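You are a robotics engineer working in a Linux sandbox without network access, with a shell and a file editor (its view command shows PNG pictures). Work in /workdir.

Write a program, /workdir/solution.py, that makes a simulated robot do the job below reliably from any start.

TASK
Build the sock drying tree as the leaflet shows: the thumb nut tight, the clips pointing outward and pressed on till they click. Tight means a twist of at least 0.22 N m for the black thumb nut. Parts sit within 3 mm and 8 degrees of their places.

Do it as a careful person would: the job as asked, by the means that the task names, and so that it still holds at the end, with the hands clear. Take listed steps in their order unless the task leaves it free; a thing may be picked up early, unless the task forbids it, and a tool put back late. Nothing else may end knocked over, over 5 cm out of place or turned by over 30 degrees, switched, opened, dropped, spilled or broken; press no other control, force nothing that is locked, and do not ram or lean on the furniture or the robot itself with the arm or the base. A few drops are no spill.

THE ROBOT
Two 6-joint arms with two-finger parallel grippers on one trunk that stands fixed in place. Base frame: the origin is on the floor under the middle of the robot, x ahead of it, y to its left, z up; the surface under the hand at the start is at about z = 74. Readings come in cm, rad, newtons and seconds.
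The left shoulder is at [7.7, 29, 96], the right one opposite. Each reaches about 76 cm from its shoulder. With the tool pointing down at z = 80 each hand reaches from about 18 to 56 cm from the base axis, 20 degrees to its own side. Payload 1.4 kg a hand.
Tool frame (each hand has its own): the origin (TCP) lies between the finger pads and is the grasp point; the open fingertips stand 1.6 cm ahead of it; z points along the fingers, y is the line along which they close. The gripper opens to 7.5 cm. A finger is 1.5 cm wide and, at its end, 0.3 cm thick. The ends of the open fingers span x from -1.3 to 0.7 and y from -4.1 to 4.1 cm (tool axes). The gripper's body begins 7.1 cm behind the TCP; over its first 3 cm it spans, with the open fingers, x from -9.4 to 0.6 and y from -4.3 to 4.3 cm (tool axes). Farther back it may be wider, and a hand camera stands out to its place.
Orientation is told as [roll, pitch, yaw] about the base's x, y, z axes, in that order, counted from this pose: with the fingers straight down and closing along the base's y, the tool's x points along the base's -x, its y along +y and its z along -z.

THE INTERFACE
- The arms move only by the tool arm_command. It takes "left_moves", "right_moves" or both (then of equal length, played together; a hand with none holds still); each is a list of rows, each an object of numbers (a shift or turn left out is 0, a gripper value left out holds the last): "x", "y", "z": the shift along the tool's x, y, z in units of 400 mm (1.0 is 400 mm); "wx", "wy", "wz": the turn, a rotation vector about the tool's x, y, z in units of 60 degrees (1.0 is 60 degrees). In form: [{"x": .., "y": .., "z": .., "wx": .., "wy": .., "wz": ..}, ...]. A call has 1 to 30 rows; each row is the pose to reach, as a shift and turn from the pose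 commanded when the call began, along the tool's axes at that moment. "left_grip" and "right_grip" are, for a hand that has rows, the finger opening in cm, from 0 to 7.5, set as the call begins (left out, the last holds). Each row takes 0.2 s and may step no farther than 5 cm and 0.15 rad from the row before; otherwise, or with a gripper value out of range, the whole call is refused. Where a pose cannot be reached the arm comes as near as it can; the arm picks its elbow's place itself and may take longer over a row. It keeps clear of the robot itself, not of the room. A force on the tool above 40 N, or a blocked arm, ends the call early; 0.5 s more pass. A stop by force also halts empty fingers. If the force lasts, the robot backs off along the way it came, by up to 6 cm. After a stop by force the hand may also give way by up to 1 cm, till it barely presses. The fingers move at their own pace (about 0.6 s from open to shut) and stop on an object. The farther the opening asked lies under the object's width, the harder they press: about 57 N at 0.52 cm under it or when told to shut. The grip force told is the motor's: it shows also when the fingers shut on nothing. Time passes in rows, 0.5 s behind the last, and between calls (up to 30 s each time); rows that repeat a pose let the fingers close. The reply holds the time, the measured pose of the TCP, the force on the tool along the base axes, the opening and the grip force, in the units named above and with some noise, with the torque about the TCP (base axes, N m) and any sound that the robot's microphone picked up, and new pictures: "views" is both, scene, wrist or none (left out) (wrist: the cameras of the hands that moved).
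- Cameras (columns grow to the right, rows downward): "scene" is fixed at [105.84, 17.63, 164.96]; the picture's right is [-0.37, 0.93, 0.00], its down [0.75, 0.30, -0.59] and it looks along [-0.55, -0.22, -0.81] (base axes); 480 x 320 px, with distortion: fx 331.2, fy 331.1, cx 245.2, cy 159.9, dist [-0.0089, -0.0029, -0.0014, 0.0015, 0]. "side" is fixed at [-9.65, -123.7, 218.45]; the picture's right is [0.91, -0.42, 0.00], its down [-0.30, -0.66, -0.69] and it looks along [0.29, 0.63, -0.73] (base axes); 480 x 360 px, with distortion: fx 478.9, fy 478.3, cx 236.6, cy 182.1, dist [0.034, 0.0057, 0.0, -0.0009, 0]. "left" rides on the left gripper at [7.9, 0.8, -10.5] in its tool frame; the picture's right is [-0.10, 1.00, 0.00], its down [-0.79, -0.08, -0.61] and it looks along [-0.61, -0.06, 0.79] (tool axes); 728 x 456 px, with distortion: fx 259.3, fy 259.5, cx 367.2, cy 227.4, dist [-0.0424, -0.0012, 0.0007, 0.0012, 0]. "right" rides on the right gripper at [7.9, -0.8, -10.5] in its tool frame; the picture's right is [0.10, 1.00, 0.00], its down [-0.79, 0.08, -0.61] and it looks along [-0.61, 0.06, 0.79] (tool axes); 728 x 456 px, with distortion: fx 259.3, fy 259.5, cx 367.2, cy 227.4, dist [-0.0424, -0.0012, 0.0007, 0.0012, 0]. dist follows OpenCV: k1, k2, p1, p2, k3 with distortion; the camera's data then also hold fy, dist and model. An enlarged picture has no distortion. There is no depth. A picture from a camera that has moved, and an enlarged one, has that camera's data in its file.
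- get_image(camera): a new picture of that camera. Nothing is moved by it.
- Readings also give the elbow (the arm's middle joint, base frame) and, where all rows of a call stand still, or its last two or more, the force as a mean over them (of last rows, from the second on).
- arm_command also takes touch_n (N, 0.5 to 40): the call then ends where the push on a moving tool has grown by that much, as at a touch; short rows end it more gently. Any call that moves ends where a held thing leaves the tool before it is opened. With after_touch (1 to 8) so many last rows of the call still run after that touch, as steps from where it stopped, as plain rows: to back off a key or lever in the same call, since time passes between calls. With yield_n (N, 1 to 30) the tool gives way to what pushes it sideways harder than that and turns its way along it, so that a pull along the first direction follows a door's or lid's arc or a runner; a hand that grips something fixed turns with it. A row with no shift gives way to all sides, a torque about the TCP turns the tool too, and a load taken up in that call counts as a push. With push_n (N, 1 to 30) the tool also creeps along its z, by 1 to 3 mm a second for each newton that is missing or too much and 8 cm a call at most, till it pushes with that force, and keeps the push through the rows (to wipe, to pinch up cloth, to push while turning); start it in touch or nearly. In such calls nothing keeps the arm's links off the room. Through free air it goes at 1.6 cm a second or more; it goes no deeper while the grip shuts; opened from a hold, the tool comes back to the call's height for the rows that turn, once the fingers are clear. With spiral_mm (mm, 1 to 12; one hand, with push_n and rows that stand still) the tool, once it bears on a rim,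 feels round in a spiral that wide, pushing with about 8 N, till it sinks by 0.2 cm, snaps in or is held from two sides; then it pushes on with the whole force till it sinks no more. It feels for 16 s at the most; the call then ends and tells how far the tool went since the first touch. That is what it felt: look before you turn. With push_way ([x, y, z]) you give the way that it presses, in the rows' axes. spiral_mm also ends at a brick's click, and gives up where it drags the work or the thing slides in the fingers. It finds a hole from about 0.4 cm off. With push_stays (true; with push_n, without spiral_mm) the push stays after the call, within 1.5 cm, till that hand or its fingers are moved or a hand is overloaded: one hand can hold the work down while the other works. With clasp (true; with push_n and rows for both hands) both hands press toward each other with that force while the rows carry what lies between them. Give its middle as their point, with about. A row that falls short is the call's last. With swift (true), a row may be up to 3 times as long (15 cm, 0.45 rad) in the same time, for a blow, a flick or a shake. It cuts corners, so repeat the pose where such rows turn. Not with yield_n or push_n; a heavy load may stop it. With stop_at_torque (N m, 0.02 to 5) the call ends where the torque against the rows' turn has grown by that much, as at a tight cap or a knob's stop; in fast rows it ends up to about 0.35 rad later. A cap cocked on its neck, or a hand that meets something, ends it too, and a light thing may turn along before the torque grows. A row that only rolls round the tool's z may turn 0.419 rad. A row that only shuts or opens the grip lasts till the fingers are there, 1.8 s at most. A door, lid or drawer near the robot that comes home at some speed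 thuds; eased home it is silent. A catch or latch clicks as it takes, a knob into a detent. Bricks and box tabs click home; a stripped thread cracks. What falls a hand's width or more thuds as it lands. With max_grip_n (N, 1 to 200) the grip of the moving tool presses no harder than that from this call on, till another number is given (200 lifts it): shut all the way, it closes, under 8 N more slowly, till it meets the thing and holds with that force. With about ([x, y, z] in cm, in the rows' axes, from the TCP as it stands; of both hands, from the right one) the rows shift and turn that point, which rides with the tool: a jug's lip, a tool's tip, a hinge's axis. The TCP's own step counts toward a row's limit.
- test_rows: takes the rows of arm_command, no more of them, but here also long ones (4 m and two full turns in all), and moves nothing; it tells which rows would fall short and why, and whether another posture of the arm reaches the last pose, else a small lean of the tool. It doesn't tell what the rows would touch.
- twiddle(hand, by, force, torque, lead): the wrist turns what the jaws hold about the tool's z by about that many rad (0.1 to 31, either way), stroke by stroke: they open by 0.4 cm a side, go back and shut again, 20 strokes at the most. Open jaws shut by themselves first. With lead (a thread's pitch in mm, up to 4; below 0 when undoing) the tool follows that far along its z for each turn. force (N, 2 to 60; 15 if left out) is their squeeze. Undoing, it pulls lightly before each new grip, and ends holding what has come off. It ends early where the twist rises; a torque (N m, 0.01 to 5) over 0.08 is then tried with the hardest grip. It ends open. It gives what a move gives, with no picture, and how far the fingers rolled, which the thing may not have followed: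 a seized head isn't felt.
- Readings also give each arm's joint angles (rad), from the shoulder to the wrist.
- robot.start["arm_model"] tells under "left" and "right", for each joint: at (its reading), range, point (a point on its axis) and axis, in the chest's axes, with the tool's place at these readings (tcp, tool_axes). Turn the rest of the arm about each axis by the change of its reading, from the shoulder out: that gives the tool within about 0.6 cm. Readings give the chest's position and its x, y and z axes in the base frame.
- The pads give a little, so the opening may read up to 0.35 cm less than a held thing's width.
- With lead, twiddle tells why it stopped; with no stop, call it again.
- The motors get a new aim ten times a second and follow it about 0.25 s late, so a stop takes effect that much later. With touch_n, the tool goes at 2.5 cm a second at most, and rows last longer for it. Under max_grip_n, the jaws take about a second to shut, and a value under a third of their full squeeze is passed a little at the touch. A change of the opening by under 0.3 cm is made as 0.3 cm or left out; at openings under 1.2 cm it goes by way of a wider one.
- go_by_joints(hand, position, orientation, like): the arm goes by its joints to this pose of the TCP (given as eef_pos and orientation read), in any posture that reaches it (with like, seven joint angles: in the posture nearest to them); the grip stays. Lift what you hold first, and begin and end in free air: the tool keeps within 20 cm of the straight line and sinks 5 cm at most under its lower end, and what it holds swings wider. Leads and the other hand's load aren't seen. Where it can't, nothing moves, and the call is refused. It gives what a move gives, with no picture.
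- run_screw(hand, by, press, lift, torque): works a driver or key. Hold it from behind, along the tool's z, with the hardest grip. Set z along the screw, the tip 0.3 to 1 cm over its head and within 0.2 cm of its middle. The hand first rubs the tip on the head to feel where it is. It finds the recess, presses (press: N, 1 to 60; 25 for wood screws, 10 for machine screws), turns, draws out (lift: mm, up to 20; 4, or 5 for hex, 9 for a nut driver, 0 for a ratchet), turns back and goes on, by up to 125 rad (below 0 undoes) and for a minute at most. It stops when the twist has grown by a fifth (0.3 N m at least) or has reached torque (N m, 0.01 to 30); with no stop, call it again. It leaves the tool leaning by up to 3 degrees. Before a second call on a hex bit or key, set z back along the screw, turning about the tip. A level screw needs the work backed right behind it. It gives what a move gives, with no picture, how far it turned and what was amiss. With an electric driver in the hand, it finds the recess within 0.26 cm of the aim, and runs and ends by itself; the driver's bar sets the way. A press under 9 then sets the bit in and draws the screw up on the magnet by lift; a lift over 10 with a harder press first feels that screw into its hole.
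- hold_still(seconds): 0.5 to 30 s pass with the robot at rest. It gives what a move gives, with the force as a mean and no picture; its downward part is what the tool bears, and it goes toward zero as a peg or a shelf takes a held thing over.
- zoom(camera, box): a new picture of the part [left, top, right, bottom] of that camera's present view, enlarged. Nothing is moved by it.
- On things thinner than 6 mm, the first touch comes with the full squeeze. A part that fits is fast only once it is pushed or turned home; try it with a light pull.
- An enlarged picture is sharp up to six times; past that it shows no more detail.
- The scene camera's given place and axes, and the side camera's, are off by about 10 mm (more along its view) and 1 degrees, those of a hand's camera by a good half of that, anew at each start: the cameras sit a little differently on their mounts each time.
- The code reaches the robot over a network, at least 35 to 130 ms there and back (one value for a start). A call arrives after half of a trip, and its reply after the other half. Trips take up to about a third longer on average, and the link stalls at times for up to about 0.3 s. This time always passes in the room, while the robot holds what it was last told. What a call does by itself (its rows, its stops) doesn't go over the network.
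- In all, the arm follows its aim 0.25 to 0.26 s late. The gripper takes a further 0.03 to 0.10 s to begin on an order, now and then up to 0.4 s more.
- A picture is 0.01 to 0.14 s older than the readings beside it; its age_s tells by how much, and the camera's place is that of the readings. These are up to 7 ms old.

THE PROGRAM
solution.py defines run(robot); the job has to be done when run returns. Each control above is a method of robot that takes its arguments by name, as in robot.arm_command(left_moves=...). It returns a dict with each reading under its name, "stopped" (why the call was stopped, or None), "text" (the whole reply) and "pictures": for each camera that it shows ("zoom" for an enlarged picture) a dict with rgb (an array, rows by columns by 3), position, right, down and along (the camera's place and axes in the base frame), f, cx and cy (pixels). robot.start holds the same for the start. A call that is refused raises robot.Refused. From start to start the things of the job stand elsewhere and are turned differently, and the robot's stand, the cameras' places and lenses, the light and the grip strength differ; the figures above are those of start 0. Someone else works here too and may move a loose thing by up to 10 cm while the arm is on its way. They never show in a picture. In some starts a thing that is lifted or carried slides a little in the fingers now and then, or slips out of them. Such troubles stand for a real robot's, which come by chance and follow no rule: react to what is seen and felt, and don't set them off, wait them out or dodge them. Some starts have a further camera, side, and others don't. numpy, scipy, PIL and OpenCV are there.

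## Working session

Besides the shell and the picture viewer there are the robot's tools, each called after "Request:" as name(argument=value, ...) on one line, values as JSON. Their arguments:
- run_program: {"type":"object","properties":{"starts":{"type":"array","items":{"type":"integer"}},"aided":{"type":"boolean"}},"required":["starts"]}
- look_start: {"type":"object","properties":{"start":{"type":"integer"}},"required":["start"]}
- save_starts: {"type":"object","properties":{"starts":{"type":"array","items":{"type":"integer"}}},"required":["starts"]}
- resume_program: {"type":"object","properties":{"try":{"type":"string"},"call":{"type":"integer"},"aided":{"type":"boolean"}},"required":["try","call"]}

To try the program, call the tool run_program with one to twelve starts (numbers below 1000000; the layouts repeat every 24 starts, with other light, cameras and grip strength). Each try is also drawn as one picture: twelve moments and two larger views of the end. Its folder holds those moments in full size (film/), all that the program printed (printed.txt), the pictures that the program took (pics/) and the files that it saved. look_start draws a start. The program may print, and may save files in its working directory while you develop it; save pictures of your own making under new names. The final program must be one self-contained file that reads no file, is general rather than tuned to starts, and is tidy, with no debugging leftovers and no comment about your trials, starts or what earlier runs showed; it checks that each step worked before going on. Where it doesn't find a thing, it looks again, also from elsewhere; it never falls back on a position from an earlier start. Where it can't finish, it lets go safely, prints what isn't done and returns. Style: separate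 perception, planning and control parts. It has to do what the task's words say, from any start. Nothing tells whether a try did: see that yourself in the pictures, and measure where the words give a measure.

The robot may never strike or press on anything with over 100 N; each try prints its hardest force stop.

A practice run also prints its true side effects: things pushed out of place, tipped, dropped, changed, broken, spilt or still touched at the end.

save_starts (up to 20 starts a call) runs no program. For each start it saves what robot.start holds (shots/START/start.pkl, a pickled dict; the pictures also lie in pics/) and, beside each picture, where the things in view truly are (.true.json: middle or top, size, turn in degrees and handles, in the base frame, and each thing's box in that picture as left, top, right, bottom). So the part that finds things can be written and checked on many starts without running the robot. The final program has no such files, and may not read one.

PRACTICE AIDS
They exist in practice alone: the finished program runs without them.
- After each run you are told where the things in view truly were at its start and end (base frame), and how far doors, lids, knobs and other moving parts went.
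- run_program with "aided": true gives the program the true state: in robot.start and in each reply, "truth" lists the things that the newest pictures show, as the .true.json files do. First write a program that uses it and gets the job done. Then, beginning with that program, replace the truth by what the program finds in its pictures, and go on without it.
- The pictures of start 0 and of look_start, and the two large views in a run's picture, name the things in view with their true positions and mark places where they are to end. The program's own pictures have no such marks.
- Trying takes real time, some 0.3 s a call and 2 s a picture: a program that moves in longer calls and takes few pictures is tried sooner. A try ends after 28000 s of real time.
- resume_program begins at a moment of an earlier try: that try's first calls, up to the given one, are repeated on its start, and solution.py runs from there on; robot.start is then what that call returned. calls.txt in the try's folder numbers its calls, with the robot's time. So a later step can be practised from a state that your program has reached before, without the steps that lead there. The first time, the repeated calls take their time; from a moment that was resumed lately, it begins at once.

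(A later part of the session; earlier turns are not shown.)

```bash
cd /workdir && sed -n 560,1160p solution.py
```

```text
    "table": ((12, 38), (0.22, 0.58), (0.2, 9)),
    "yellow": ((36, 65), (0.55, 1), (0.15, 9)),
    "green": ((100, 190), (0.13, 1), (0.1, 9)),
    "blue": ((200, 260), (0.3, 1), (0.08, 9)),
    "orange": ((0, 28), (0.57, 1), (0.2, 9)),
    "white": ((0, 360), (0, 0.2), (0.42, 9)),
    "grey": ((0, 360), (0, 0.25), (0.08, 0.55)),
    "dark": ((0, 360), (0, 1), (0, 0.24)),
}


def camera_pose(picture):
    axes = np.c_[picture["right"], picture["down"], picture["along"]]
    return pose(picture["position"], Rotation.from_matrix(axes).as_rotvec())


class Lens:
    """A camera's place and the way that it maps points to pixels."""

    def __init__(self, picture, place):
        self.place, self.eye = place, place[:3, 3]
        self.size = np.array(picture["rgb"].shape[1::-1])
        self.focal = np.array([picture["f"], picture.get("fy", picture["f"])], float)
        self.centre = np.array([picture["cx"], picture["cy"]], float)
        self.bend = np.array(picture.get("dist", np.zeros(5)), float)

    def local(self, points):
        return (np.asarray(points) - self.eye) @ self.place[:3, :3]

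    def pixels(self, points):
        local = self.local(points)
        flat = np.clip(local[..., :2] / np.maximum(local[..., 2:], 0.3), -1.9, 1.9)
        x, y, r2 = flat[..., 0], flat[..., 1], (flat ** 2).sum(-1)
        k1, k2, p1, p2, _ = self.bend
        scale = 1 + k1 * np.minimum(r2, 3.2) + k2 * np.minimum(r2, 3.2) ** 2
        bent = [x * scale + 2 * p1 * x * y + p2 * (r2 + 2 * x * x), y * scale + p1 * (r2 + 2 * y * y) + 2 * p2 * x * y]
        return np.stack(bent, -1) * self.focal + self.centre

    def shows(self, pixels, border=4):
        return ((pixels > border) & (pixels < self.size - 1 - border)).all(-1)

    def on_level(self, pixels, z):
        """Where the rays through these pixels meet a level plane."""
        flat = cv2.undistortPoints(((pixels - self.centre) / self.focal).reshape(-1, 1, 2), np.eye(3), self.bend)[:, 0]
        rays = np.c_[flat, np.ones(len(flat))] @ self.place[:3, :3].T
        return self.eye + rays * ((z - self.eye[2]) / np.minimum(rays[:, 2:], -1e-3))

    def silhouette(self, shape, place):
        image = np.zeros(self.size[::-1], np.uint8)
        for corners in shape.corners:
            cv2.fillConvexPoly(image, cv2.convexHull(self.pixels(apply(place, corners)).round().astype(np.int32)), 1)
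        return image

    def unhidden(self, points, blockers):
        """Which points are not behind one of the blockers, each a shape with its place."""
        seen = np.ones(len(points), bool)
        rays = points - self.eye
        lengths = np.linalg.norm(rays, axis=1)
        for shape, place in blockers:
            middle, radius = apply(place, shape.bounds[0]) - self.eye, shape.bounds[1] + 0.2
            share = np.clip(rays @ middle / lengths ** 2, 0, 1)
            near = seen & (np.linalg.norm(share[:, None] * rays - middle, axis=1) < radius)
            if near.any():
                back = inverse(place)
                seen[near] = ~shape.hides(apply(back, self.eye), apply(back, points[near]), 0.05)
        return seen


class View(Lens):
    def __init__(self, picture, place, gain):
        super().__init__(picture, place)
        self.rgb = picture["rgb"].astype(np.float32) / 255 * gain
        self.hsv = cv2.cvtColor(cv2.GaussianBlur(self.rgb, (0, 0), 0.8), cv2.COLOR_RGB2HSV)
        table = self.mask("table")
        if table.mean() > 0.05:
            exposure = np.clip(TABLE_TINT[0] / np.percentile(self.hsv[..., 2][table], 65), 0.5, 1.5)
            self.rgb *= exposure
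            self.hsv[..., 2] *= exposure

    def mask(self, colour):
        low, high = np.array(COLOURS[colour], np.float32).T
        found = cv2.inRange(self.hsv, low, high + 1e-3) > 0
        if colour == "dark":
            found |= self.mask("grey") & (self.hsv[..., 2] < 0.4)
        return found


def colour_gain(pictures):
    """Factors for red, green and blue that give the table, in the upper part of the pictures, its tint."""
    pixels = np.vstack([picture["rgb"][:190:4, 120:-120:4].reshape(-1, 3) for picture in pictures]).astype(np.float32) / 255
    hue, saturation, value = cv2.cvtColor(pixels[None], cv2.COLOR_RGB2HSV)[0].T
    brown = (hue > 5) & (hue < 42) & (saturation > 0.15) & (saturation < 0.62) & (value > 0.15)
    return TABLE_TINT / np.median(pixels[brown] if brown.any() else pixels, 0)


def looked_up(image, pixels):
    columns, rows = np.clip(pixels.round().astype(int), 0, np.array(image.shape[1::-1]) - 1).T
    return image[rows, columns]


@dataclass
class Edges:
    """The visible edge points of a shape at a place."""
    points: np.ndarray      # in the shape's frame
    pixels: np.ndarray
    normals: np.ndarray     # across the edge in the picture; on the outline they point outward
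    outline: np.ndarray


def visible_edges(view, shape, place, blockers):
    eye = apply(inverse(place), view.eye)
    points, tangents = shape.edges(eye)
    world = apply(place, points)
    pixels = view.pixels(world)
    along = view.pixels(apply(place, points + 0.01 * tangents)) - pixels
    lengths = np.linalg.norm(along, axis=1)
    keep = view.shows(pixels) & (lengths > 0.003 * view.focal[0] / np.maximum(view.local(world)[:, 2], 1))
    keep &= ~shape.hides(eye, points, -0.012)
    keep[keep] = view.unhidden(world[keep], blockers)
    points, pixels, normals = points[keep], pixels[keep], along[keep, ::-1] * (-1, 1) / lengths[keep, None]
    body = view.silhouette(shape, place).astype(int)
    side = looked_up(body, pixels - 4 * normals) - looked_up(body, pixels + 4 * normals)
    return Edges(points, pixels, normals * np.where(side < 0, -1, 1)[:, None], (side != 0) & (points[:, 2] < shape.coloured_up_to))


def edge_offsets(image, pixels, normals, reach):
    """Along each normal, the offset and strength of the best edge within reach. In a mask it must fall outward."""
    steps = np.arange(-reach - 3, reach + 3.1, 0.5)
    profiles = 0
    for aside in (-1.5, 0, 1.5):
        grid = (pixels + aside * normals[:, ::-1] * (1, -1))[:, None] + steps[:, None] * normals[:, None]
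        profiles += cv2.remap(image, grid.astype(np.float32), None, cv2.INTER_LINEAR, borderMode=cv2.BORDER_REPLICATE) / 3
    if image.ndim == 2:
        strength = -gaussian_filter1d(profiles, 3, axis=1, order=1) * 12
    else:
        strength = np.linalg.norm(gaussian_filter1d(profiles, 1.6, axis=1, order=1), axis=2) * 45
    peak = (strength >= np.roll(strength, 1, 1)) & (strength > np.roll(strength, -1, 1)) & (np.abs(steps) <= reach)
    score = peak * strength * np.exp(-0.85 * (steps / reach) ** 2)
    rows, best = np.arange(len(pixels)), score.argmax(1).clip(1, len(steps) - 2)
    before, at, after = (strength[rows, best + k] for k in (-1, 0, 1))
    offsets = steps[best] + 0.25 * (before - after) / np.minimum(before - 2 * at + after, -1e-6)
    found = (score[rows, best] > 0) & (at > 0.25)
    return np.where(found, offsets, 0), np.where(found, np.minimum(at, 1), 0)


@dataclass
class Fit:
    place: np.ndarray
    information: np.ndarray     # what the picture alone tells about a shift and turn from that place
    pull: np.ndarray            # and the way in which it pulls
    seen: float = 0.0           # length of the visible edges
    outline: float = 0.0        # share of the outline that lies on an edge of the picture
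    detail: float = 0.0         # the same for all edges
    colour: float = 0.0         # share of the outline with the right colour inside

    @property
    def good(self):
        return self.seen > 2.5 and self.outline > 0.55 and self.colour > (0.2 if self.detail > 0.85 else 0.6)

    @property
    def exact(self):
        return self.good and min(self.outline, self.detail) > 0.8

    @property
    def match(self):
        return (self.outline + self.detail) / 2

    @property
    def merit(self):
        return self.outline + self.detail + self.colour


class Fitter:
    """Finds the place of a shape in a view, from a guess with its covariance."""

    MODEL_ERROR, PIXEL_ERROR, INDEPENDENT_POINTS = 0.015, 0.4, 20
    COARSE = ((True, 24), (True, 12), (True, 6))        # stages: by the colour's mask or not, reach in pixels
    FINE = ((False, 4), (False, 3), (False, 2.5))

    def __init__(self, view, shape, blockers):
        self.view, self.shape, self.blockers = view, shape, blockers
        self.mask = cv2.morphologyEx(view.mask(shape.colour).astype(np.float32), cv2.MORPH_CLOSE, np.ones((5, 5)))

    def fit(self, guess, spread, starts=()):
        """The best fit, begun at the guess or else at each of the starts."""
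        spread = spread + np.diag([1e-6] * 3 + [1e-9] * 3)
        fits = [self._refine(self._slide(start, spread), start, spread, self.COARSE + self.FINE) for start in (starts or [guess])]
        fits.append(self._refine(guess, guess, spread, ((False, 8),) + self.FINE))
        return max(fits, key=lambda fit: fit.merit)

    def gap(self, a, b):
        """How far apart two places of the shape look."""
        first, second = (self.view.pixels(apply(place, self.shape.points)) for place in (a, b))
        return np.linalg.norm(first - second, axis=1)[self.view.shows(second)].mean() / self._scale(b)

    def _scale(self, place):
        """Pixels a cm."""
        return self.view.focal[0] / max(3.0, self.view.local(apply(place, self.shape.bounds[0]))[2])

    def _slide(self, place, spread):
        """Shifts the shape across the picture to where it best covers its colour."""
        view, scale = self.view, self._scale(place)
        across = view.place[:3, :2]
        doubt = 3 * scale * math.sqrt(np.linalg.eigvalsh(across.T @ spread[:3, :3] @ across).max())
        if doubt < 10:
            return place
        window = int(min(doubt, 240) / 3)
        body, field = view.silhouette(self.shape, place)[::3, ::3], (2 * self.mask - 1)[::3, ::3]
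        for shape, at in self.blockers:
            if shape.colour in ("dark", self.shape.colour):
                field = field * (1 - view.silhouette(shape, at)[::3, ::3])
        template = 2.0 * body.astype(np.float32) - cv2.dilate(body, np.ones((9, 9)))
        scores = cv2.matchTemplate(np.pad(field, window), template, cv2.TM_CCORR)
        offsets = np.stack(np.meshgrid(*[np.arange(-window, window + 1)] * 2), -1)
        scores = scores - 0.05 * body.sum() * (offsets ** 2).sum(-1) / window ** 2
        return shifted(place, across @ offsets.reshape(-1, 2)[scores.argmax()] * 3 / scale)

    def _refine(self, place, guess, spread, stages):
        prior = np.linalg.inv(spread)
        fit = Fit(place, np.zeros((6, 6)), np.zeros(6))
        for coarse, reach in stages:
            edges = visible_edges(self.view, self.shape, fit.place, self.blockers)
            use = edges.outline if coarse else np.ones(len(edges.points), bool)
            if use.sum() < 8:
                continue
            offsets, weights = edge_offsets(self.mask if coarse else self.view.rgb, edges.pixels[use], edges.normals[use], reach)
            found = edges.pixels[use] + offsets[:, None] * edges.normals[use]
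            for _ in range(3):
                fit = self._step(fit.place, edges.points[use], found, edges.normals[use], weights, reach, guess, prior)
        return self._rate(fit)

    def _step(self, place, points, found, normals, weights, reach, guess, prior):
        view, scale = self.view, self._scale(place)
        world = apply(place, points)
        local = view.local(world)
        misses = ((found - view.pixels(world)) * normals).sum(1)
        slopes = np.c_[normals, -(normals * local[:, :2]).sum(1) / local[:, 2]] * view.focal[0] / local[:, 2:]
        slopes = slopes @ view.place[:3, :3].T
        rows = np.c_[slopes, np.cross(world - place[:3, 3], slopes)]
        weights = weights / (1 + (misses / max(0.7, reach / 4)) ** 2)
        weights *= min(1, self.INDEPENDENT_POINTS / (weights.sum() + 1e-9))
        weights /= self.PIXEL_ERROR ** 2 + (self.MODEL_ERROR * scale) ** 2
        information, pull = rows.T @ (weights[:, None] * rows), rows.T @ (weights * misses)
        step = np.linalg.solve(information + prior, pull - prior @ between(guess, place))
        return Fit(nudged(place, step), information, pull - information @ step)

    def _rate(self, fit):
        edges = visible_edges(self.view, self.shape, fit.place, self.blockers)
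        if edges.outline.sum() >= 8:
            tolerance = max(1.3, self.shape.roughness * self._scale(fit.place))
            offsets, weights = edge_offsets(self.view.rgb, edges.pixels, edges.normals, tolerance + 1)
            on_edge = (weights > 0) & (np.abs(offsets) < tolerance)
            fit.seen = len(on_edge) * self.shape.spacing
            fit.outline, fit.detail = on_edge[edges.outline].mean(), on_edge.mean()
            fit.colour = looked_up(self.mask, edges.pixels - 5 * edges.normals)[edges.outline].mean()
        return fit


@dataclass
class Patch:
    """A patch of a part's colour, measured as if it lay at a given level."""
    kind: Kind
    pixel: np.ndarray
    length: float           # as shares of the part's length
    width: float
    yaw: float
    whole: bool
    on_table: bool

    def has_size(self, least):
        return least < self.length < 1.35 + 2.5 / self.kind.length and (self.kind.slender or self.width > 0.9 * least)


def patches(view, kind, ignored, level=TABLE):
    table, found = view.mask("table"), []
    barred = cv2.dilate(ignored, np.ones((11, 11))) > 0
    barred[:2] = barred[-2:] = barred[:, :2] = barred[:, -2:] = True
    mask = cv2.morphologyEx((view.mask(kind.shape.colour) & (ignored == 0)).astype(np.uint8), cv2.MORPH_CLOSE, np.ones((3, 3)))
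    if kind in (STAND, DRIP, NUT):
        mask = cv2.morphologyEx(mask, cv2.MORPH_OPEN, np.ones((5, 5)))
    _, labels, stats, _ = cv2.connectedComponentsWithStats(mask)
    for label in np.nonzero(stats[1:, 4] >= 20)[0] + 1:
        patch = labels == label
        around = (cv2.dilate(patch.astype(np.uint8), np.ones((11, 11))) > 0) & ~cv2.dilate(mask, np.ones((5, 5))).astype(bool)
        on_table = (table | barred)[around].sum() > 0.5 * around.sum() and table[around].sum() > 0.25 * around.sum()
        spots = view.on_level(np.argwhere(patch)[:, ::-1].astype(float), level + kind.middle[2])
        centre, (a, b), angle = cv2.minAreaRect(spots[:, :2].astype(np.float32))
        found.append(Patch(kind, view.pixels((*centre, level + kind.middle[2])), max(a, b) / kind.length, min(a, b) / kind.length,
                           (angle + 90 * (b > a)) * DEG * kind.slender, not barred[patch].any(), on_table))
    return found


def hex_scores(view, stand, yaws, blockers):
    """How well the corners of the stand's hexagon, at each of the yaws, lie on edges of the picture."""
    axis = apply(stand, np.linspace(POST_TOP + 0.5, HEX_TOP - 0.4, 30)[:, None] * UP)
    axis = axis[view.shows(view.pixels(axis)) & view.unhidden(axis, blockers)]
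    if len(axis) < 12:
        return np.zeros(len(yaws))
    towards = math.atan2(*(view.eye - axis[0])[1::-1])
< truncated lines 300-319 >
...n itertools.product(spots, ((place, False), (place @ CLIP_ON_ITS_BACK, True))):
        points = apply(frame, spot + np.linspace(-0.35, 0.35, 29)[:, None] * (1, 0, 0))
        pixels, sight = view.pixels(points), view.eye - points[0]
        plain = (frame[:3, :3] @ normal) @ sight > 0.45 * norm(sight) and norm(pixels[0] - pixels[-1]) > 20
        if plain and view.shows(pixels).all() and view.unhidden(points, blockers).all():
            saturation = looked_up(view.hsv[..., 1], pixels)
            votes.append((saturation.min() < 0.75 * np.median(saturation)) == under)
    return len(votes) >= 4 and np.mean(votes) > 0.8


class TableMap:
    """Where the table's top ends, and where the leaflet stands on it, from views of it."""

    CELL, ORIGIN, SIZE = 0.5, np.array([10.0, -80.0]), (180, 320)

    def __init__(self, views):
        cells = np.stack(np.meshgrid(*map(np.arange, self.SIZE), indexing="ij"), -1)
        points = np.concatenate([self.ORIGIN + cells * self.CELL, np.full((*self.SIZE, 1), TABLE)], -1).reshape(-1, 3)
        layers = []
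        for view, hand_mask in views:
            pixels = view.pixels(points)
            unseen = ~view.shows(pixels) | (looked_up(hand_mask, pixels) > 0)
            layers.append(np.ma.array(looked_up(view.hsv[..., 1:], pixels), mask=np.c_[unseen, unseen]))
        saturation, brightness = np.ma.median(np.ma.array(layers), 0).filled(0).T.reshape(2, *self.SIZE)
        _, self.edges = max((self._find_edges(saturation, yaw * DEG) for yaw in range(-12, 13)), key=lambda each: each[0])
        _, self.leaflet = max((self._find_leaflet(brightness - saturation, yaw * DEG) for yaw in range(-40, 41)), key=lambda each: each[0])

    def _turned(self, image, yaw, ahead, aside):
        """The map on a grid with this heading."""
        points = ahead[:, None, None] * heading(yaw)[:2] + aside[:, None] * heading(yaw + math.pi / 2)[:2]
        return looked_up(image.T, (points.reshape(-1, 2) - self.ORIGIN) / self.CELL).reshape(points.shape[:2])

    def _find_edges(self, saturation, yaw):
        """How well the wood's colour falls off along lines of this heading; and the near, right and left edge."""
        ahead, aside, axes = np.arange(10, 62, self.CELL), np.arange(-74, 74, self.CELL), upright((0, 0, 0), yaw)[:2, :2].T
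        image = self._turned(saturation, yaw, ahead, aside)
        rise = np.median(gaussian_filter1d(image, 2, axis=0, order=1)[:, np.abs(aside + 10) < 45], 1)[ahead < 36]
        rise_left = np.median(gaussian_filter1d(image, 2, axis=1, order=1)[ahead > 32], 0)
        near = ahead[np.nonzero(rise >= 0.7 * rise.max())[0].max(initial=0)]
        right = aside[(aside < -40) & (rise_left > 0.006)].max(initial=aside[0])
        left = aside[(aside > 30) & (rise_left < -0.006)].min(initial=aside[-1])
        return rise.max(), np.array([(*axes[0], -near), (*axes[1], -right), (*-axes[1], left)])

    def _find_leaflet(self, whiteness, yaw):
        """The best step from wood to paper with this heading and the leaflet's width: its strength and its middle."""
        ahead, aside = np.arange(35, 90, self.CELL), np.arange(-80, 80, self.CELL)
        rise = gaussian_filter1d(self._turned(whiteness, yaw, ahead, aside), 2, axis=0, order=1)
        rise = uniform_filter1d(rise, round(LEAFLET_WIDTH / self.CELL), axis=1)
        row, column = np.unravel_index(rise.argmax(), rise.shape)
        return rise.max(), upright(TABLE * UP, yaw) @ pose((ahead[row], aside[column], 0))

    def from_edge(self, points):
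        """How far these points lie within the table's top."""
        return (points[..., :2] @ self.edges[:, :2].T + self.edges[:, 2]).min(-1)


def lies_flat(place):
    return tilt_of(place) < 5 * DEG and place[2, 3] < TABLE + 0.9


def laid_flat(kind, place, floor=TABLE):
    """The upright place on a floor with the same heading, and with the part's middle over the same spot."""
    return upright((*apply(place, kind.middle)[:2], floor), math.atan2(*place[1::-1, 0])) @ pose((-kind.middle[0], 0, 0))


@dataclass(eq=False)
class Thing:
    kind: Kind
    place: np.ndarray
    slot: slice                 # its share of the estimator's state
    mounted: bool = False
    seat: "Seat" = None
    sightings: int = 0

    @property
    def middle(self):
        return apply(self.place, self.kind.middle)

    @property
    def askew(self):
        """Whether it is neither in the tree nor flat on the table."""
        return not self.mounted and self.kind is not STAND and not lies_flat(self.place)

    @property
    def sits(self):
        """Whether it is on its seat; the nut may still be at the top of its thread."""
        miss, limit = self.seat.miss(self.place), self.seat.tolerance
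        turn = norm(miss[3:] if self.kind.slender else miss[3:5])
        return norm(miss[:2]) < limit and -limit < miss[2] < limit + THREAD * (self.kind is NUT) and turn < 8 * DEG


@dataclass(eq=False)
class Seat:
    """A place in the tree, with the heights above it at which the part's bore has to find something."""
    anchor: Thing
    offset: np.ndarray
    gates: list

    @property
    def place(self):
        return self.anchor.place @ self.offset

    @property
    def tolerance(self):
        """How far off a seated part may seem. The stand shows badly under a part that is on it."""
        return 0.5 if self.anchor.kind is STAND else 0.3

    def miss(self, place):
        """The shift and turn of a place from the seat, along the seat's axes."""
        return between(np.eye(4), inverse(self.place) @ place)


class World:
    """A Kalman filter for the places of the things and for the errors of each arm's readings.

    An arm's true joint angles are the readings plus an offset, a sag under its own weight, and a
    wobble that fades as it moves on. Its foot and its camera sit a little off their given places.
    """

    OFFSET, SAG, WOBBLE, FOOT, MOUNT = slice(0, 6), slice(6, 12), slice(12, 18), slice(18, 21), slice(21, 27)
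    PER_ARM, MOST_THINGS = MOUNT.stop, 24
    OFFSET_SIZE = np.array([0.7, 1.5, 1.3, 3, 1.8, 2.5]) * DEG
    SAG_MEAN = np.array([0, 0.04, 0.06, 0.4, 0.4, 0]) * DEG
    WOBBLE_SIZE = np.array([0.08, 0.08, 0.08, 0.13, 0.13, 0.15]) * DEG
    PLAY = {HUB: ((0.03, 0.03, 0.01), np.array([0.7, 0.7, 2.5]) * DEG)}
    OTHER_PLAY = ((0.03, 0.03, 0.02), np.array([0.3, 0.3, 2.5]) * DEG)

    def __init__(self, mounts):
        self.mounts, self.things = dict(mounts), []
        self.errors = {name: np.r_[np.zeros(6), self.SAG_MEAN, np.zeros(9)] for name in SIDES}
        arm = np.r_[self.OFFSET_SIZE, self.SAG_MEAN * 0.8, self.WOBBLE_SIZE, [0.35] * 3, [0.4] * 3, [0.6 * DEG] * 3]
        self.covariance = np.diag(np.r_[arm, arm, np.zeros(6 * self.MOST_THINGS)] ** 2)
        self.table = None
        for name in SIDES:
            self._balance(name)

    def _balance(self, name):
        """Ties the foot's error to those of the joints: together they turn the tool by degrees but shift it by millimetres."""
        side, mix = SIDES[name], np.eye(len(self.covariance))
        usual = tool_pose(shoulder(side) + (35, 0, -8))
        q = posture(usual, side)
        shifts = jacobian(q, side, usual[:3, 3])[:3]
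        mix[self._share(name, self.FOOT), self._share(name, self.OFFSET)] = -shifts
        mix[self._share(name, self.FOOT), self._share(name, self.SAG)] = -shifts * weight_torques(q, side)
        self.covariance = mix @ self.covariance @ mix.T
        self.errors[name][self.FOOT] = -shifts @ self.joint_errors(name, q)

    def _share(self, name, part):
        first = self.PER_ARM * list(SIDES).index(name)
        return slice(first + part.start, first + part.stop)

    def joint_errors(self, name, q):
        errors = self.errors[name]
        return errors[self.OFFSET] + errors[self.SAG] * weight_torques(q, SIDES[name]) + errors[self.WOBBLE]

    def tool(self, name, q, joint_errors=None):
        """The true pose of the tool at these readings. For an array of them the joints' errors have to be given."""
        joint_errors = self.joint_errors(name, q) if joint_errors is None else joint_errors
        return shifted(forward(q + joint_errors, SIDES[name]), self.errors[name][self.FOOT])

    def readings(self, name, tool, exact=True):
        """The readings at a true pose of the tool, or roughly those at an array of poses; NaN where the arm is too short."""
        true = posture(shifted(tool, -self.errors[name][self.FOOT]), SIDES[name])
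        return true - (self.joint_errors(name, true) if exact else self.errors[name][self.OFFSET])

    def arm_moved(self, name, change):
        if change > 3e-3:
            kept, wobble = 0.9 * math.exp(-change / 0.25), self._share(name, self.WOBBLE)
            self.errors[name][self.WOBBLE] *= kept
            self.covariance[wobble] *= kept
            self.covariance[:, wobble] *= kept
            self.covariance[wobble, wobble] += np.diag((1 - kept ** 2) * self.WOBBLE_SIZE ** 2)

    def loose(self, kind=None):
        return [thing for thing in self.things if not thing.mounted and kind in (None, thing.kind)]

    def mounted(self, kind):
        return [thing for thing in self.things if thing.mounted and thing.kind is kind]

    @property
    def missing(self):
        """The kinds of which not every part is known."""
        return [kind for kind in KINDS if sum(thing.kind is kind for thing in self.things) < kind.count]

    def blocks(self, without=()):
        return [each for thing in self.things if thing not in without for each in thing.kind.blocks(thing.place)]

    def props(self, kind, place, without=None):
        """Whether another thing is near enough to bear a part at this place."""
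        others = self.blocks([without])
        return bool(others) and distances(apply(place, kind.probes), others).min() < 1.2

    def must_lie_flat(self, kind, place, without=None):
        """A part that seems a little tilted lies flat all the same unless something props it."""
        return lies_flat(place) or tilt_of(place) < 20 * DEG and not self.props(kind, place, without)

    def free_seats(self, kind):
        anchor_kind, offsets, gates = MOUNTS[kind]
        seats = [Seat(anchor, offset, gates) for anchor in self.mounted(anchor_kind) for offset in offsets]
        return [seat for seat in seats if all(apart(seat.place[:3, 3], thing.place[:3, 3]) > 1 for thing in self.mounted(kind))]

    def riders(self, anchor):
        """All that is mounted on a thing, and on that in turn."""
        direct = [thing for thing in self.things if thing.seat and thing.seat.anchor is anchor]
        return direct + [rider for thing in direct for rider in self.riders(thing)]

    def add(self, kind, place, shifts, turns, seat=None):
        taken = {thing.slot.start for thing in self.things}
        first = next(k for k in range(2 * self.PER_ARM, len(self.covariance), 6) if k not in taken)
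        thing = Thing(kind, place, slice(first, first + 6), seat is not None, seat)
        self.covariance[thing.slot] = self.covariance[:, thing.slot] = 0
        self.things.append(thing)
        if seat:
            self._tie(thing)
        self.doubt(thing, shifts, turns)
        return thing

    def _tie(self, thing):
        """Makes a mounted part share the errors of what it is on."""
        anchor = thing.seat.anchor
        carry = lever(thing.place[:3, 3] - anchor.place[:3, 3])
        self.covariance[thing.slot] = carry @ self.covariance[anchor.slot]
        self.covariance[:, thing.slot] = self.covariance[:, anchor.slot] @ carry.T

    def reseat(self, thing):
        """Forgets all but the turn of a mounted part, and of those on it: each is on its seat, within its play."""
        for each in [thing] + self.riders(thing):
            miss = each.seat.miss(each.place)
            each.place = each.seat.place @ upright(miss[2] * (each.kind is NUT) * UP, miss[5])
            self._tie(each)
            self.covariance[each.slot, each.slot] += self._variance(each, *self.PLAY.get(each.kind, self.OTHER_PLAY))

    def _variance(self, thing, shifts, turns):
        turn_shows = thing.askew or any(each.kind.period for each in [thing] + self.riders(thing))
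        return np.diag(np.r_[shifts, turns[:2], turns[2] * turn_shows] ** 2)

    def doubt(self, thing, shifts, turns):
        """Allows for a move of a thing with all that is on it, by so much along and about the base's axes."""
        carry = np.zeros((len(self.covariance), 6))
        for each in [thing] + self.riders(thing):
            carry[each.slot] = lever(each.place[:3, 3] - thing.place[:3, 3])
        self.covariance += carry @ self._variance(thing, shifts, turns) @ carry.T

    def _sensitivity(self, name, q, thing):
        """How each state shifts and turns the thing, or else the fingers, in the eyes of a camera."""
        rows, tool = np.zeros((6, len(self.covariance))), self.tool(name, q)
        point = (thing.place if thing else tool)[:3, 3]
        rows[:, self._share(name, self.MOUNT)] = -lever(point - (tool @ self.mounts[name])[:3, 3]) @ np.kron(np.eye(2), tool[:3, :3])
        if thing:
            joints = jacobian(q + self.joint_errors(name, q), SIDES[name], point - self.errors[name][self.FOOT])
            rows[:, self._share(name, self.OFFSET)] = rows[:, self._share(name, self.WOBBLE)] = -joints
            rows[:, self._share(name, self.SAG)] = -joints * weight_torques(q, SIDES[name])
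            rows[:, self._share(name, self.FOOT)] = -np.eye(6, 3)
            rows[:, thing.slot] = np.eye(6)
        return rows

    def spread(self, name, q, thing=None):
        rows = self._sensitivity(name, q, thing)
        return rows @ self.covariance @ rows.T

    def learn(self, name, q, fit, thing=None):
        """Takes in the fit of a thing, or else of the fingers, seen from the hand's camera."""
        rows = self._sensitivity(name, q, thing)
        miss = between(thing.place if thing else self.tool(name, q), fit.place)
        cross = self.covariance @ rows.T
        gain = cross @ np.linalg.inv(np.eye(6) + fit.information @ rows @ cross)
        change = gain @ (fit.information @ miss + fit.pull)
        self.covariance -= gain @ fit.information @ cross.T
        self.covariance = (self.covariance + self.covariance.T) / 2
        for arm in SIDES:
            self.errors[arm] += change[self._share(arm, slice(0, self.MOUNT.start))]
            self.mounts[arm] = nudged(self.mounts[arm], change[self._share(arm, self.MOUNT)])
        for each in self.things:
            each.place = nudged(each.place, change[each.slot])
        if thing:
            thing.sightings += 1


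NUDGED = ((0.7, 0.7, 0), np.array([0, 0, 8]) * DEG)     # moves that a thing may have made, along and about the base's axes
SHOVED = ((4, 4, 0), np.array([0, 0, 20]) * DEG)
FALLEN = ((2, 2, 1.2), np.array([12, 12, 15]) * DEG)
DRIFTED = ((0.04, 0.04, 0.03), np.array([0.1, 0.1, 0.5]) * DEG)
SETTLED = ((0.08, 0.08, 0.08), np.array([1, 1, 3]) * DEG)
```

```bash
cd /workdir && sed -n 1160,1420p solution.py
```

```text
SETTLED = ((0.08, 0.08, 0.08), np.array([1, 1, 3]) * DEG)
COCKED = ((0.3, 0.3, 0.3), np.array([5, 5, 8]) * DEG)
LAID = ((0.8, 0.8, 0.01), np.array([0.05, 0.05, 4]) * DEG)


class Eyes:
    """Takes pictures with the hands' cameras and keeps the world up to date with them."""

    def __init__(self, robot, world):
        self.robot, self.world = robot, world
        self.gains = {name: colour_gain([robot.start["pictures"][name]]) for name in SIDES}

    def lens(self, hand, tool=None):
        """The hand's camera, where it is now or where it would be with the tool at a pose."""
        tool = hand.tool if tool is None else tool
        return Lens(self.robot.start["pictures"][hand.name], tool @ self.world.mounts[hand.name])

    def _view(self, hand, picture):
        hand.note_camera(camera_pose(picture))
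        return View(picture, self.lens(hand).place, self.gains[hand.name])

    def wide_picture(self, hand):
        return self.robot.get_image(camera=hand.name)["pictures"][hand.name]

    def closeup(self, hand, points, slack):
        """An enlarged view of these points with some room round them; None if they don't show."""
        lens = self.lens(hand)
        pixels = lens.pixels(points)
        shown = lens.shows(pixels)
        if shown.mean() < 0.25:
            return None
        room = slack * lens.focal[0] / np.median(lens.local(points)[shown, 2]) + 3
        low, high = pixels[shown].min(0) - room, pixels[shown].max(0) + room
        size = lens.size * np.clip(((high - low) / lens.size).max(), 1 / 6, 0.98)
        corner = np.clip((low + high - size) / 2, 0, lens.size - size)
        return self._view(hand, self.robot.zoom(camera=hand.name, box=np.r_[corner, corner + size].round(1).tolist())["pictures"]["zoom"])

    def blockers(self, hand, without=None, tool=None):
        tool = hand.tool if tool is None else tool
        found = [(hand_shape(round(hand.width, 2)), tool)]
        found += [(thing.kind.shape, thing.place) for thing in self.world.things if thing is not without]
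        if hand.held and hand.held is not without:
            found.append((hand.held.kind.shape, tool @ hand.held.place))
        return found

    def sight_fingers(self, hand):
        """Finds out how the camera sits on the hand."""
        shape, spread = hand_shape(round(hand.width, 2)), self.world.spread(hand.name, hand.q)
        view = self.closeup(hand, apply(hand.tool, shape.points), 0.5)
        starts = [hand.tool @ pose(shift) for shift in np.vstack([np.zeros(3), np.eye(3), -np.eye(3)]) * 0.6]
        fit = Fitter(view, shape, []).fit(hand.tool, spread, starts)
        if fit.exact:
            self.world.learn(hand.name, hand.q, fit)
        return fit.exact

    def sight(self, hand, thing, starts=(), move=None, mover=None):
        """Measures a thing where it is believed to be; failing that, allows for a move of it, or of what carries it.

        Returns the fit if it is good.
        """
        world, shape = self.world, thing.kind.shape
        spread = world.spread(hand.name, hand.q, thing)
        slack = min(1.5, 0.5 + 2 * math.sqrt(spread[:2, :2].trace())) + (move[0][0] if move else 0)
        view = self.closeup(hand, apply(thing.place, thing.kind.probes), slack)
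        if view is None:
            return None
        fitter = Fitter(view, shape, self.blockers(hand, thing))
        fit = fitter.fit(thing.place, spread, starts)
        if move and not fit.exact:
            unmoved = world.covariance.copy()
            world.doubt(mover or thing, *move)
            wider = fitter.fit(thing.place, world.spread(hand.name, hand.q, thing), thing.kind.lookalikes(thing.place))
            if wider.good and wider.merit > fit.merit + 0.1:
                fit = wider
            else:
                world.covariance = unmoved
        if not fit.good:
            return None
        world.learn(hand.name, hand.q, fit, thing)
        if thing in world.loose(CLIP) and fit.exact and wire_is_under(view, fit.place, fitter.blockers):
            thing.place = thing.place @ CLIP_ON_ITS_BACK
        return fit

    def examine(self, hand, thing):
        """Measures a loose thing from close by. It is forgotten if it isn't there, and replaced if it lies in another way."""
        fit = self.sight(hand, thing, move=FALLEN if thing.askew else NUDGED)
        if not fit or fit.match < (0.8 if thing.askew else 0.9):
            other = self._fit_fallen(hand, thing.kind, thing.middle, math.atan2(*thing.place[1::-1, 0]), 1.5, thing)
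            if not fit or other and other.match > fit.match + 0.1 and not self.world.must_lie_flat(thing.kind, other.place, thing):
                self.world.things.remove(thing)
                self._register_fallen(hand, thing.kind, other)

    def sight_held(self, hand):
        """Measures how the held part sits in the fingers, where it shows. It can slide along them and swing between them."""
        held, tool = hand.held, hand.tool
        shape, guess = held.kind.shape, tool @ held.place
        view = self.closeup(hand, apply(guess, held.kind.probes), 0.8)
        if view is None:
            return False
        fitter, pad = Fitter(view, shape, self.blockers(hand, held)), apply(inverse(held.place), (0, 0, PAD))
        carry = lever(guess[:3, 3] - apply(guess, pad))
        spread = carry @ spread_of(tool, (0.1, 0.06, 0.06), np.array([1, 1, 1.5]) * DEG) @ carry.T
        fit = fitter.fit(tool @ held.expected, spread)
        if fit.seen < 6 and held.measured:
            return True
        if not (fit.exact and fit.outline > 0.85):
            starts = held.kind.lookalikes(guess) + [turned_about(guess, pad, angle * DEG * tool[:3, 1]) for angle in (-25, -12, 12, 25)]
            starts += [guess @ pose((along, 0, 0)) for along in (-1.1, 1.1) if held.kind.slender]
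            spread = carry @ spread_of(tool, (0.4, 0.08, 0.4), np.array([2, 8, 5]) * DEG) @ carry.T
            wider = fitter.fit(guess, spread, starts)
            if wider.good and wider.merit > fit.merit + 0.1 and (not fit.good or fitter.gap(fit.place, wider.place) > 0.06):
                fit, held.measured = wider, False
        if fit.good:
            turn = 0 if held.kind.period else -yaw_of(inverse(guess) @ fit.place)
            held.place = inverse(tool) @ fit.place @ upright((0, 0, 0), turn)
            held.expected, held.measured = held.expected if held.measured else held.place, True
        return fit.good

    def hex_scores(self, hand, stand, yaws):
        view = self.closeup(hand, apply(stand.place, np.linspace(POST_TOP, HEX_TOP, 9)[:, None] * UP), 0.8)
        scores = hex_scores(view, stand.place, yaws, self.blockers(hand, stand)) if view else np.zeros(len(yaws))
        return scores

    def covered(self, hand, view, things):
        """The part of a view that the hand, its load and these things take up."""
        shapes = [(hand_shape(round(hand.width, 2)), hand.tool)] + [(thing.kind.shape, thing.place) for thing in things]
        shapes += [(hand.held.kind.shape, hand.load)] if hand.held else []
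        return cv2.dilate(np.max([view.silhouette(shape, place) for shape, place in shapes], 0), np.ones((7, 7)))

    def glance(self, hand, picture=None, again=0):
        """Brings the loose things in line with a wide view, which it returns: measures new ones, and so many known ones again."""
        view, matched = self._view(hand, picture or self.wide_picture(hand)), []
        covered = self.covered(hand, view, [thing for thing in self.world.things if thing.mounted])
        even_if_cut = {STAND, DRIP, HUB}.intersection(self.world.missing) - {hand.held and hand.held.kind}
        found = [patch for kind in KINDS if len(self.world.mounted(kind)) < kind.count for patch in patches(view, kind, covered)
                 if patch.on_table and patch.has_size(0.6) and (patch.whole or kind in even_if_cut)]
        for patch in sorted(found, key=lambda each: (each.kind.count, -each.kind.length)):
            kind, middle = patch.kind, self.lens(hand).on_level(patch.pixel[None], TABLE + patch.kind.middle[2])[0]
            if not within_reach(middle):
                continue
            thing = self._known(hand, kind, middle, patch.yaw, matched)
            if thing is None:
                thing = self._register(hand, kind, middle, patch.yaw)
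            elif again > 0 and (kind.count == 1 or thing.sightings < 3):
                again -= 1
                if not self.sight(hand, thing, [thing.place, shifted(thing.place, (middle - thing.middle) * (1, 1, 0))]):
                    thing = self._register(hand, kind, middle, patch.yaw) or thing
            matched += [thing] if thing else []
        self._forget_absent(hand, view, covered, matched)
        return view

    def search(self, hand):
        """Looks for missing parts on the table, and then on other parts and in the tree."""
        view, world = self.glance(hand), self.world
        floors = [(TABLE + 0.7, lambda point: within_reach(point) and world.table.from_edge(point) > -1)]
        floors += [(hub.place[2, 3] + 1.7, lambda point: apart(point, hub.middle) < 14) for hub in world.mounted(HUB)]
        for kind, (level, bears) in itertools.product(world.missing, floors):
            known = self.covered(hand, view, [thing for thing in world.things if thing.kind is kind])
            for patch in sorted(patches(view, kind, known, level), key=lambda each: abs(each.length - 1.1))[:4]:
                middle = view.on_level(patch.pixel[None], level + kind.middle[2])[0]
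                if kind in world.missing and patch.has_size(0.3 if kind.slender else 0.55) and bears(middle):
                    slack = 1.5 + max(0, 1 - patch.length) * kind.length / 2
                    self._register_fallen(hand, kind, self._fit_fallen(hand, kind, middle, patch.yaw, slack))

    def _fit_fallen(self, hand, kind, middle, yaw, slack, known=None):
        """A convincing fit of a part that lies in any way about a middle, if there is one."""
        starts, spread = kind.tumbles(middle, yaw), spread_of(np.eye(4), *FALLEN)
        view = self.closeup(hand, np.vstack([apply(start, kind.probes) for start in starts]), slack)
        if view is None:
            return None
        fitter = Fitter(view, kind.shape, self.blockers(hand, known))
        place = Fitter(view, kind.shape, fitter.blockers[:1]).fit(starts[0], spread, starts).place
        if kind is CLIP and known and place[:3, 2] @ known.place[:3, 2] < -0.7:     # its outline doesn't tell which way up it is
            place = place @ CLIP_ON_ITS_BACK
        fit = fitter.fit(place, spread, kind.lookalikes(place))
        height = apply(fit.place, kind.probes)[:, 2].min() - TABLE
        borne = -0.8 < height < 1.2 or height > 0 and self.world.props(kind, fit.place, known)
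        return fit if fit.good and fit.match > 0.78 and fit.seen > 1.5 * kind.length and borne else None

    def _register_fallen(self, hand, kind, fit):
        if fit and self.world.must_lie_flat(kind, fit.place):
            self.world.learn(hand.name, hand.q, fit, self.world.add(kind, laid_flat(kind, fit.place), *LAID))
        elif fit:
            self.world.learn(hand.name, hand.q, fit, self.world.add(kind, fit.place, *FALLEN))

    def _known(self, hand, kind, middle, yaw, matched):
        lens = self.lens(hand)
        for thing in sorted(self.world.loose(kind), key=lambda each: apart(each.middle, middle)):
            doubt = math.sqrt(self.world.spread(hand.name, hand.q, thing)[:2, :2].trace())
            aligned = not kind.slender or abs(heading(yaw + math.pi / 2) @ thing.place[:3, 0]) < math.sin(25 * DEG)
            seen_at = lens.on_level(lens.pixels([thing.middle]), middle[2])[0]
            if thing not in matched and aligned and apart(seen_at, middle) < 1.5 + 0.08 * kind.length + 2.5 * doubt:
                return thing
        return None

    def _register(self, hand, kind, middle, yaw):
        places = [upright((*middle[:2], TABLE), each) @ pose((-kind.middle[0], 0, 0)) for each in (yaw, yaw + math.pi)]
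        starts = places if kind.slender else kind.lookalikes(places[0])
        thing = self.world.add(kind, starts[0], (5, 5, 0.01), np.array([0.05, 0.05, 15]) * DEG)
        view = self.closeup(hand, np.vstack([apply(start, kind.probes) for start in starts]), 1.2)
        spread = self.world.spread(hand.name, hand.q, thing)
        fitter = view and Fitter(view, kind.shape, self.blockers(hand, thing))
        fit = view and fitter.fit(starts[0], spread, starts)
        if not (fit and fit.good and fit.outline > 0.65 and apart(apply(fit.place, kind.middle), middle) < 2 + kind.length / 2):
            self.world.things.remove(thing)
            return None
        thing.place = upright((*fit.place[:2, 3], TABLE), yaw_of(fit.place))
        self.world.learn(hand.name, hand.q, fit, thing)
        for twin in self.world.loose(kind):
            if twin is not thing and apart(twin.middle, thing.middle) < 2.0:
                self.world.things.remove(twin)
        return thing

    def _forget_absent(self, hand, view, covered, matched):
        lens, table = self.lens(hand), view.mask("table")
        for thing in self.world.loose():
            pixels = lens.pixels((apply(thing.place, thing.kind.probes) + thing.middle) / 2)
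            sure = self.world.spread(hand.name, hand.q, thing)[:2, :2].trace() < 0.3 ** 2
            if thing not in matched and sure and lens.shows(pixels).all() and not looked_up(covered, pixels).any():
                if looked_up(table, pixels).mean() > 0.85:
                    self.world.things.remove(thing)
        for kind in KINDS:
            held = hand.held is not None and hand.held.kind is kind
            spare = len(self.world.loose(kind)) + len(self.world.mounted(kind)) + held - kind.count
            fresh = [thing for thing in matched if thing.kind is kind and thing.sightings == 1]
            unseen = [thing for thing in self.world.loose(kind) if thing not in matched]
            unseen.sort(key=lambda thing: min((apart(thing.middle, each.middle) for each in fresh), default=0))
            for thing in unseen[:max(0, spare)]:
                self.world.things.remove(thing)

    def map_table(self, shots):
        """From wide pictures, each with its hand and that hand's readings."""
        views = []
        for hand, q, picture in shots:
            tool = self.world.tool(hand.name, q)
            view = View(picture, self.lens(hand, tool).place, self.gains[hand.name])
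            views.append((view, cv2.dilate(view.silhouette(hand_shape(OPEN), tool), np.ones((7, 7)))))
        self.world.table = TableMap(views)


# ======================================================================================
# Planning: grasps, places to put things down, and ways that keep clear
# ======================================================================================

@dataclass(eq=False)
class Grasp:
    tool: np.ndarray        # in the part's frame
    width: float
    opening: float
    cost: float
    exact: bool = True      # fit for mounting the part, not only for carrying it
    rise: float = 3.5       # length of the straight way down to it
    skew: float = 0.0       # how far the closing fingers turn the part
    margin: float = 0.3     # room that the hand needs

    @classmethod
    def of(cls, held):
        return cls(inverse(held.place), held.width, held.width + 1.5, 0, margin=-0.15)

    @classmethod
    def for_laying(cls, held):
```

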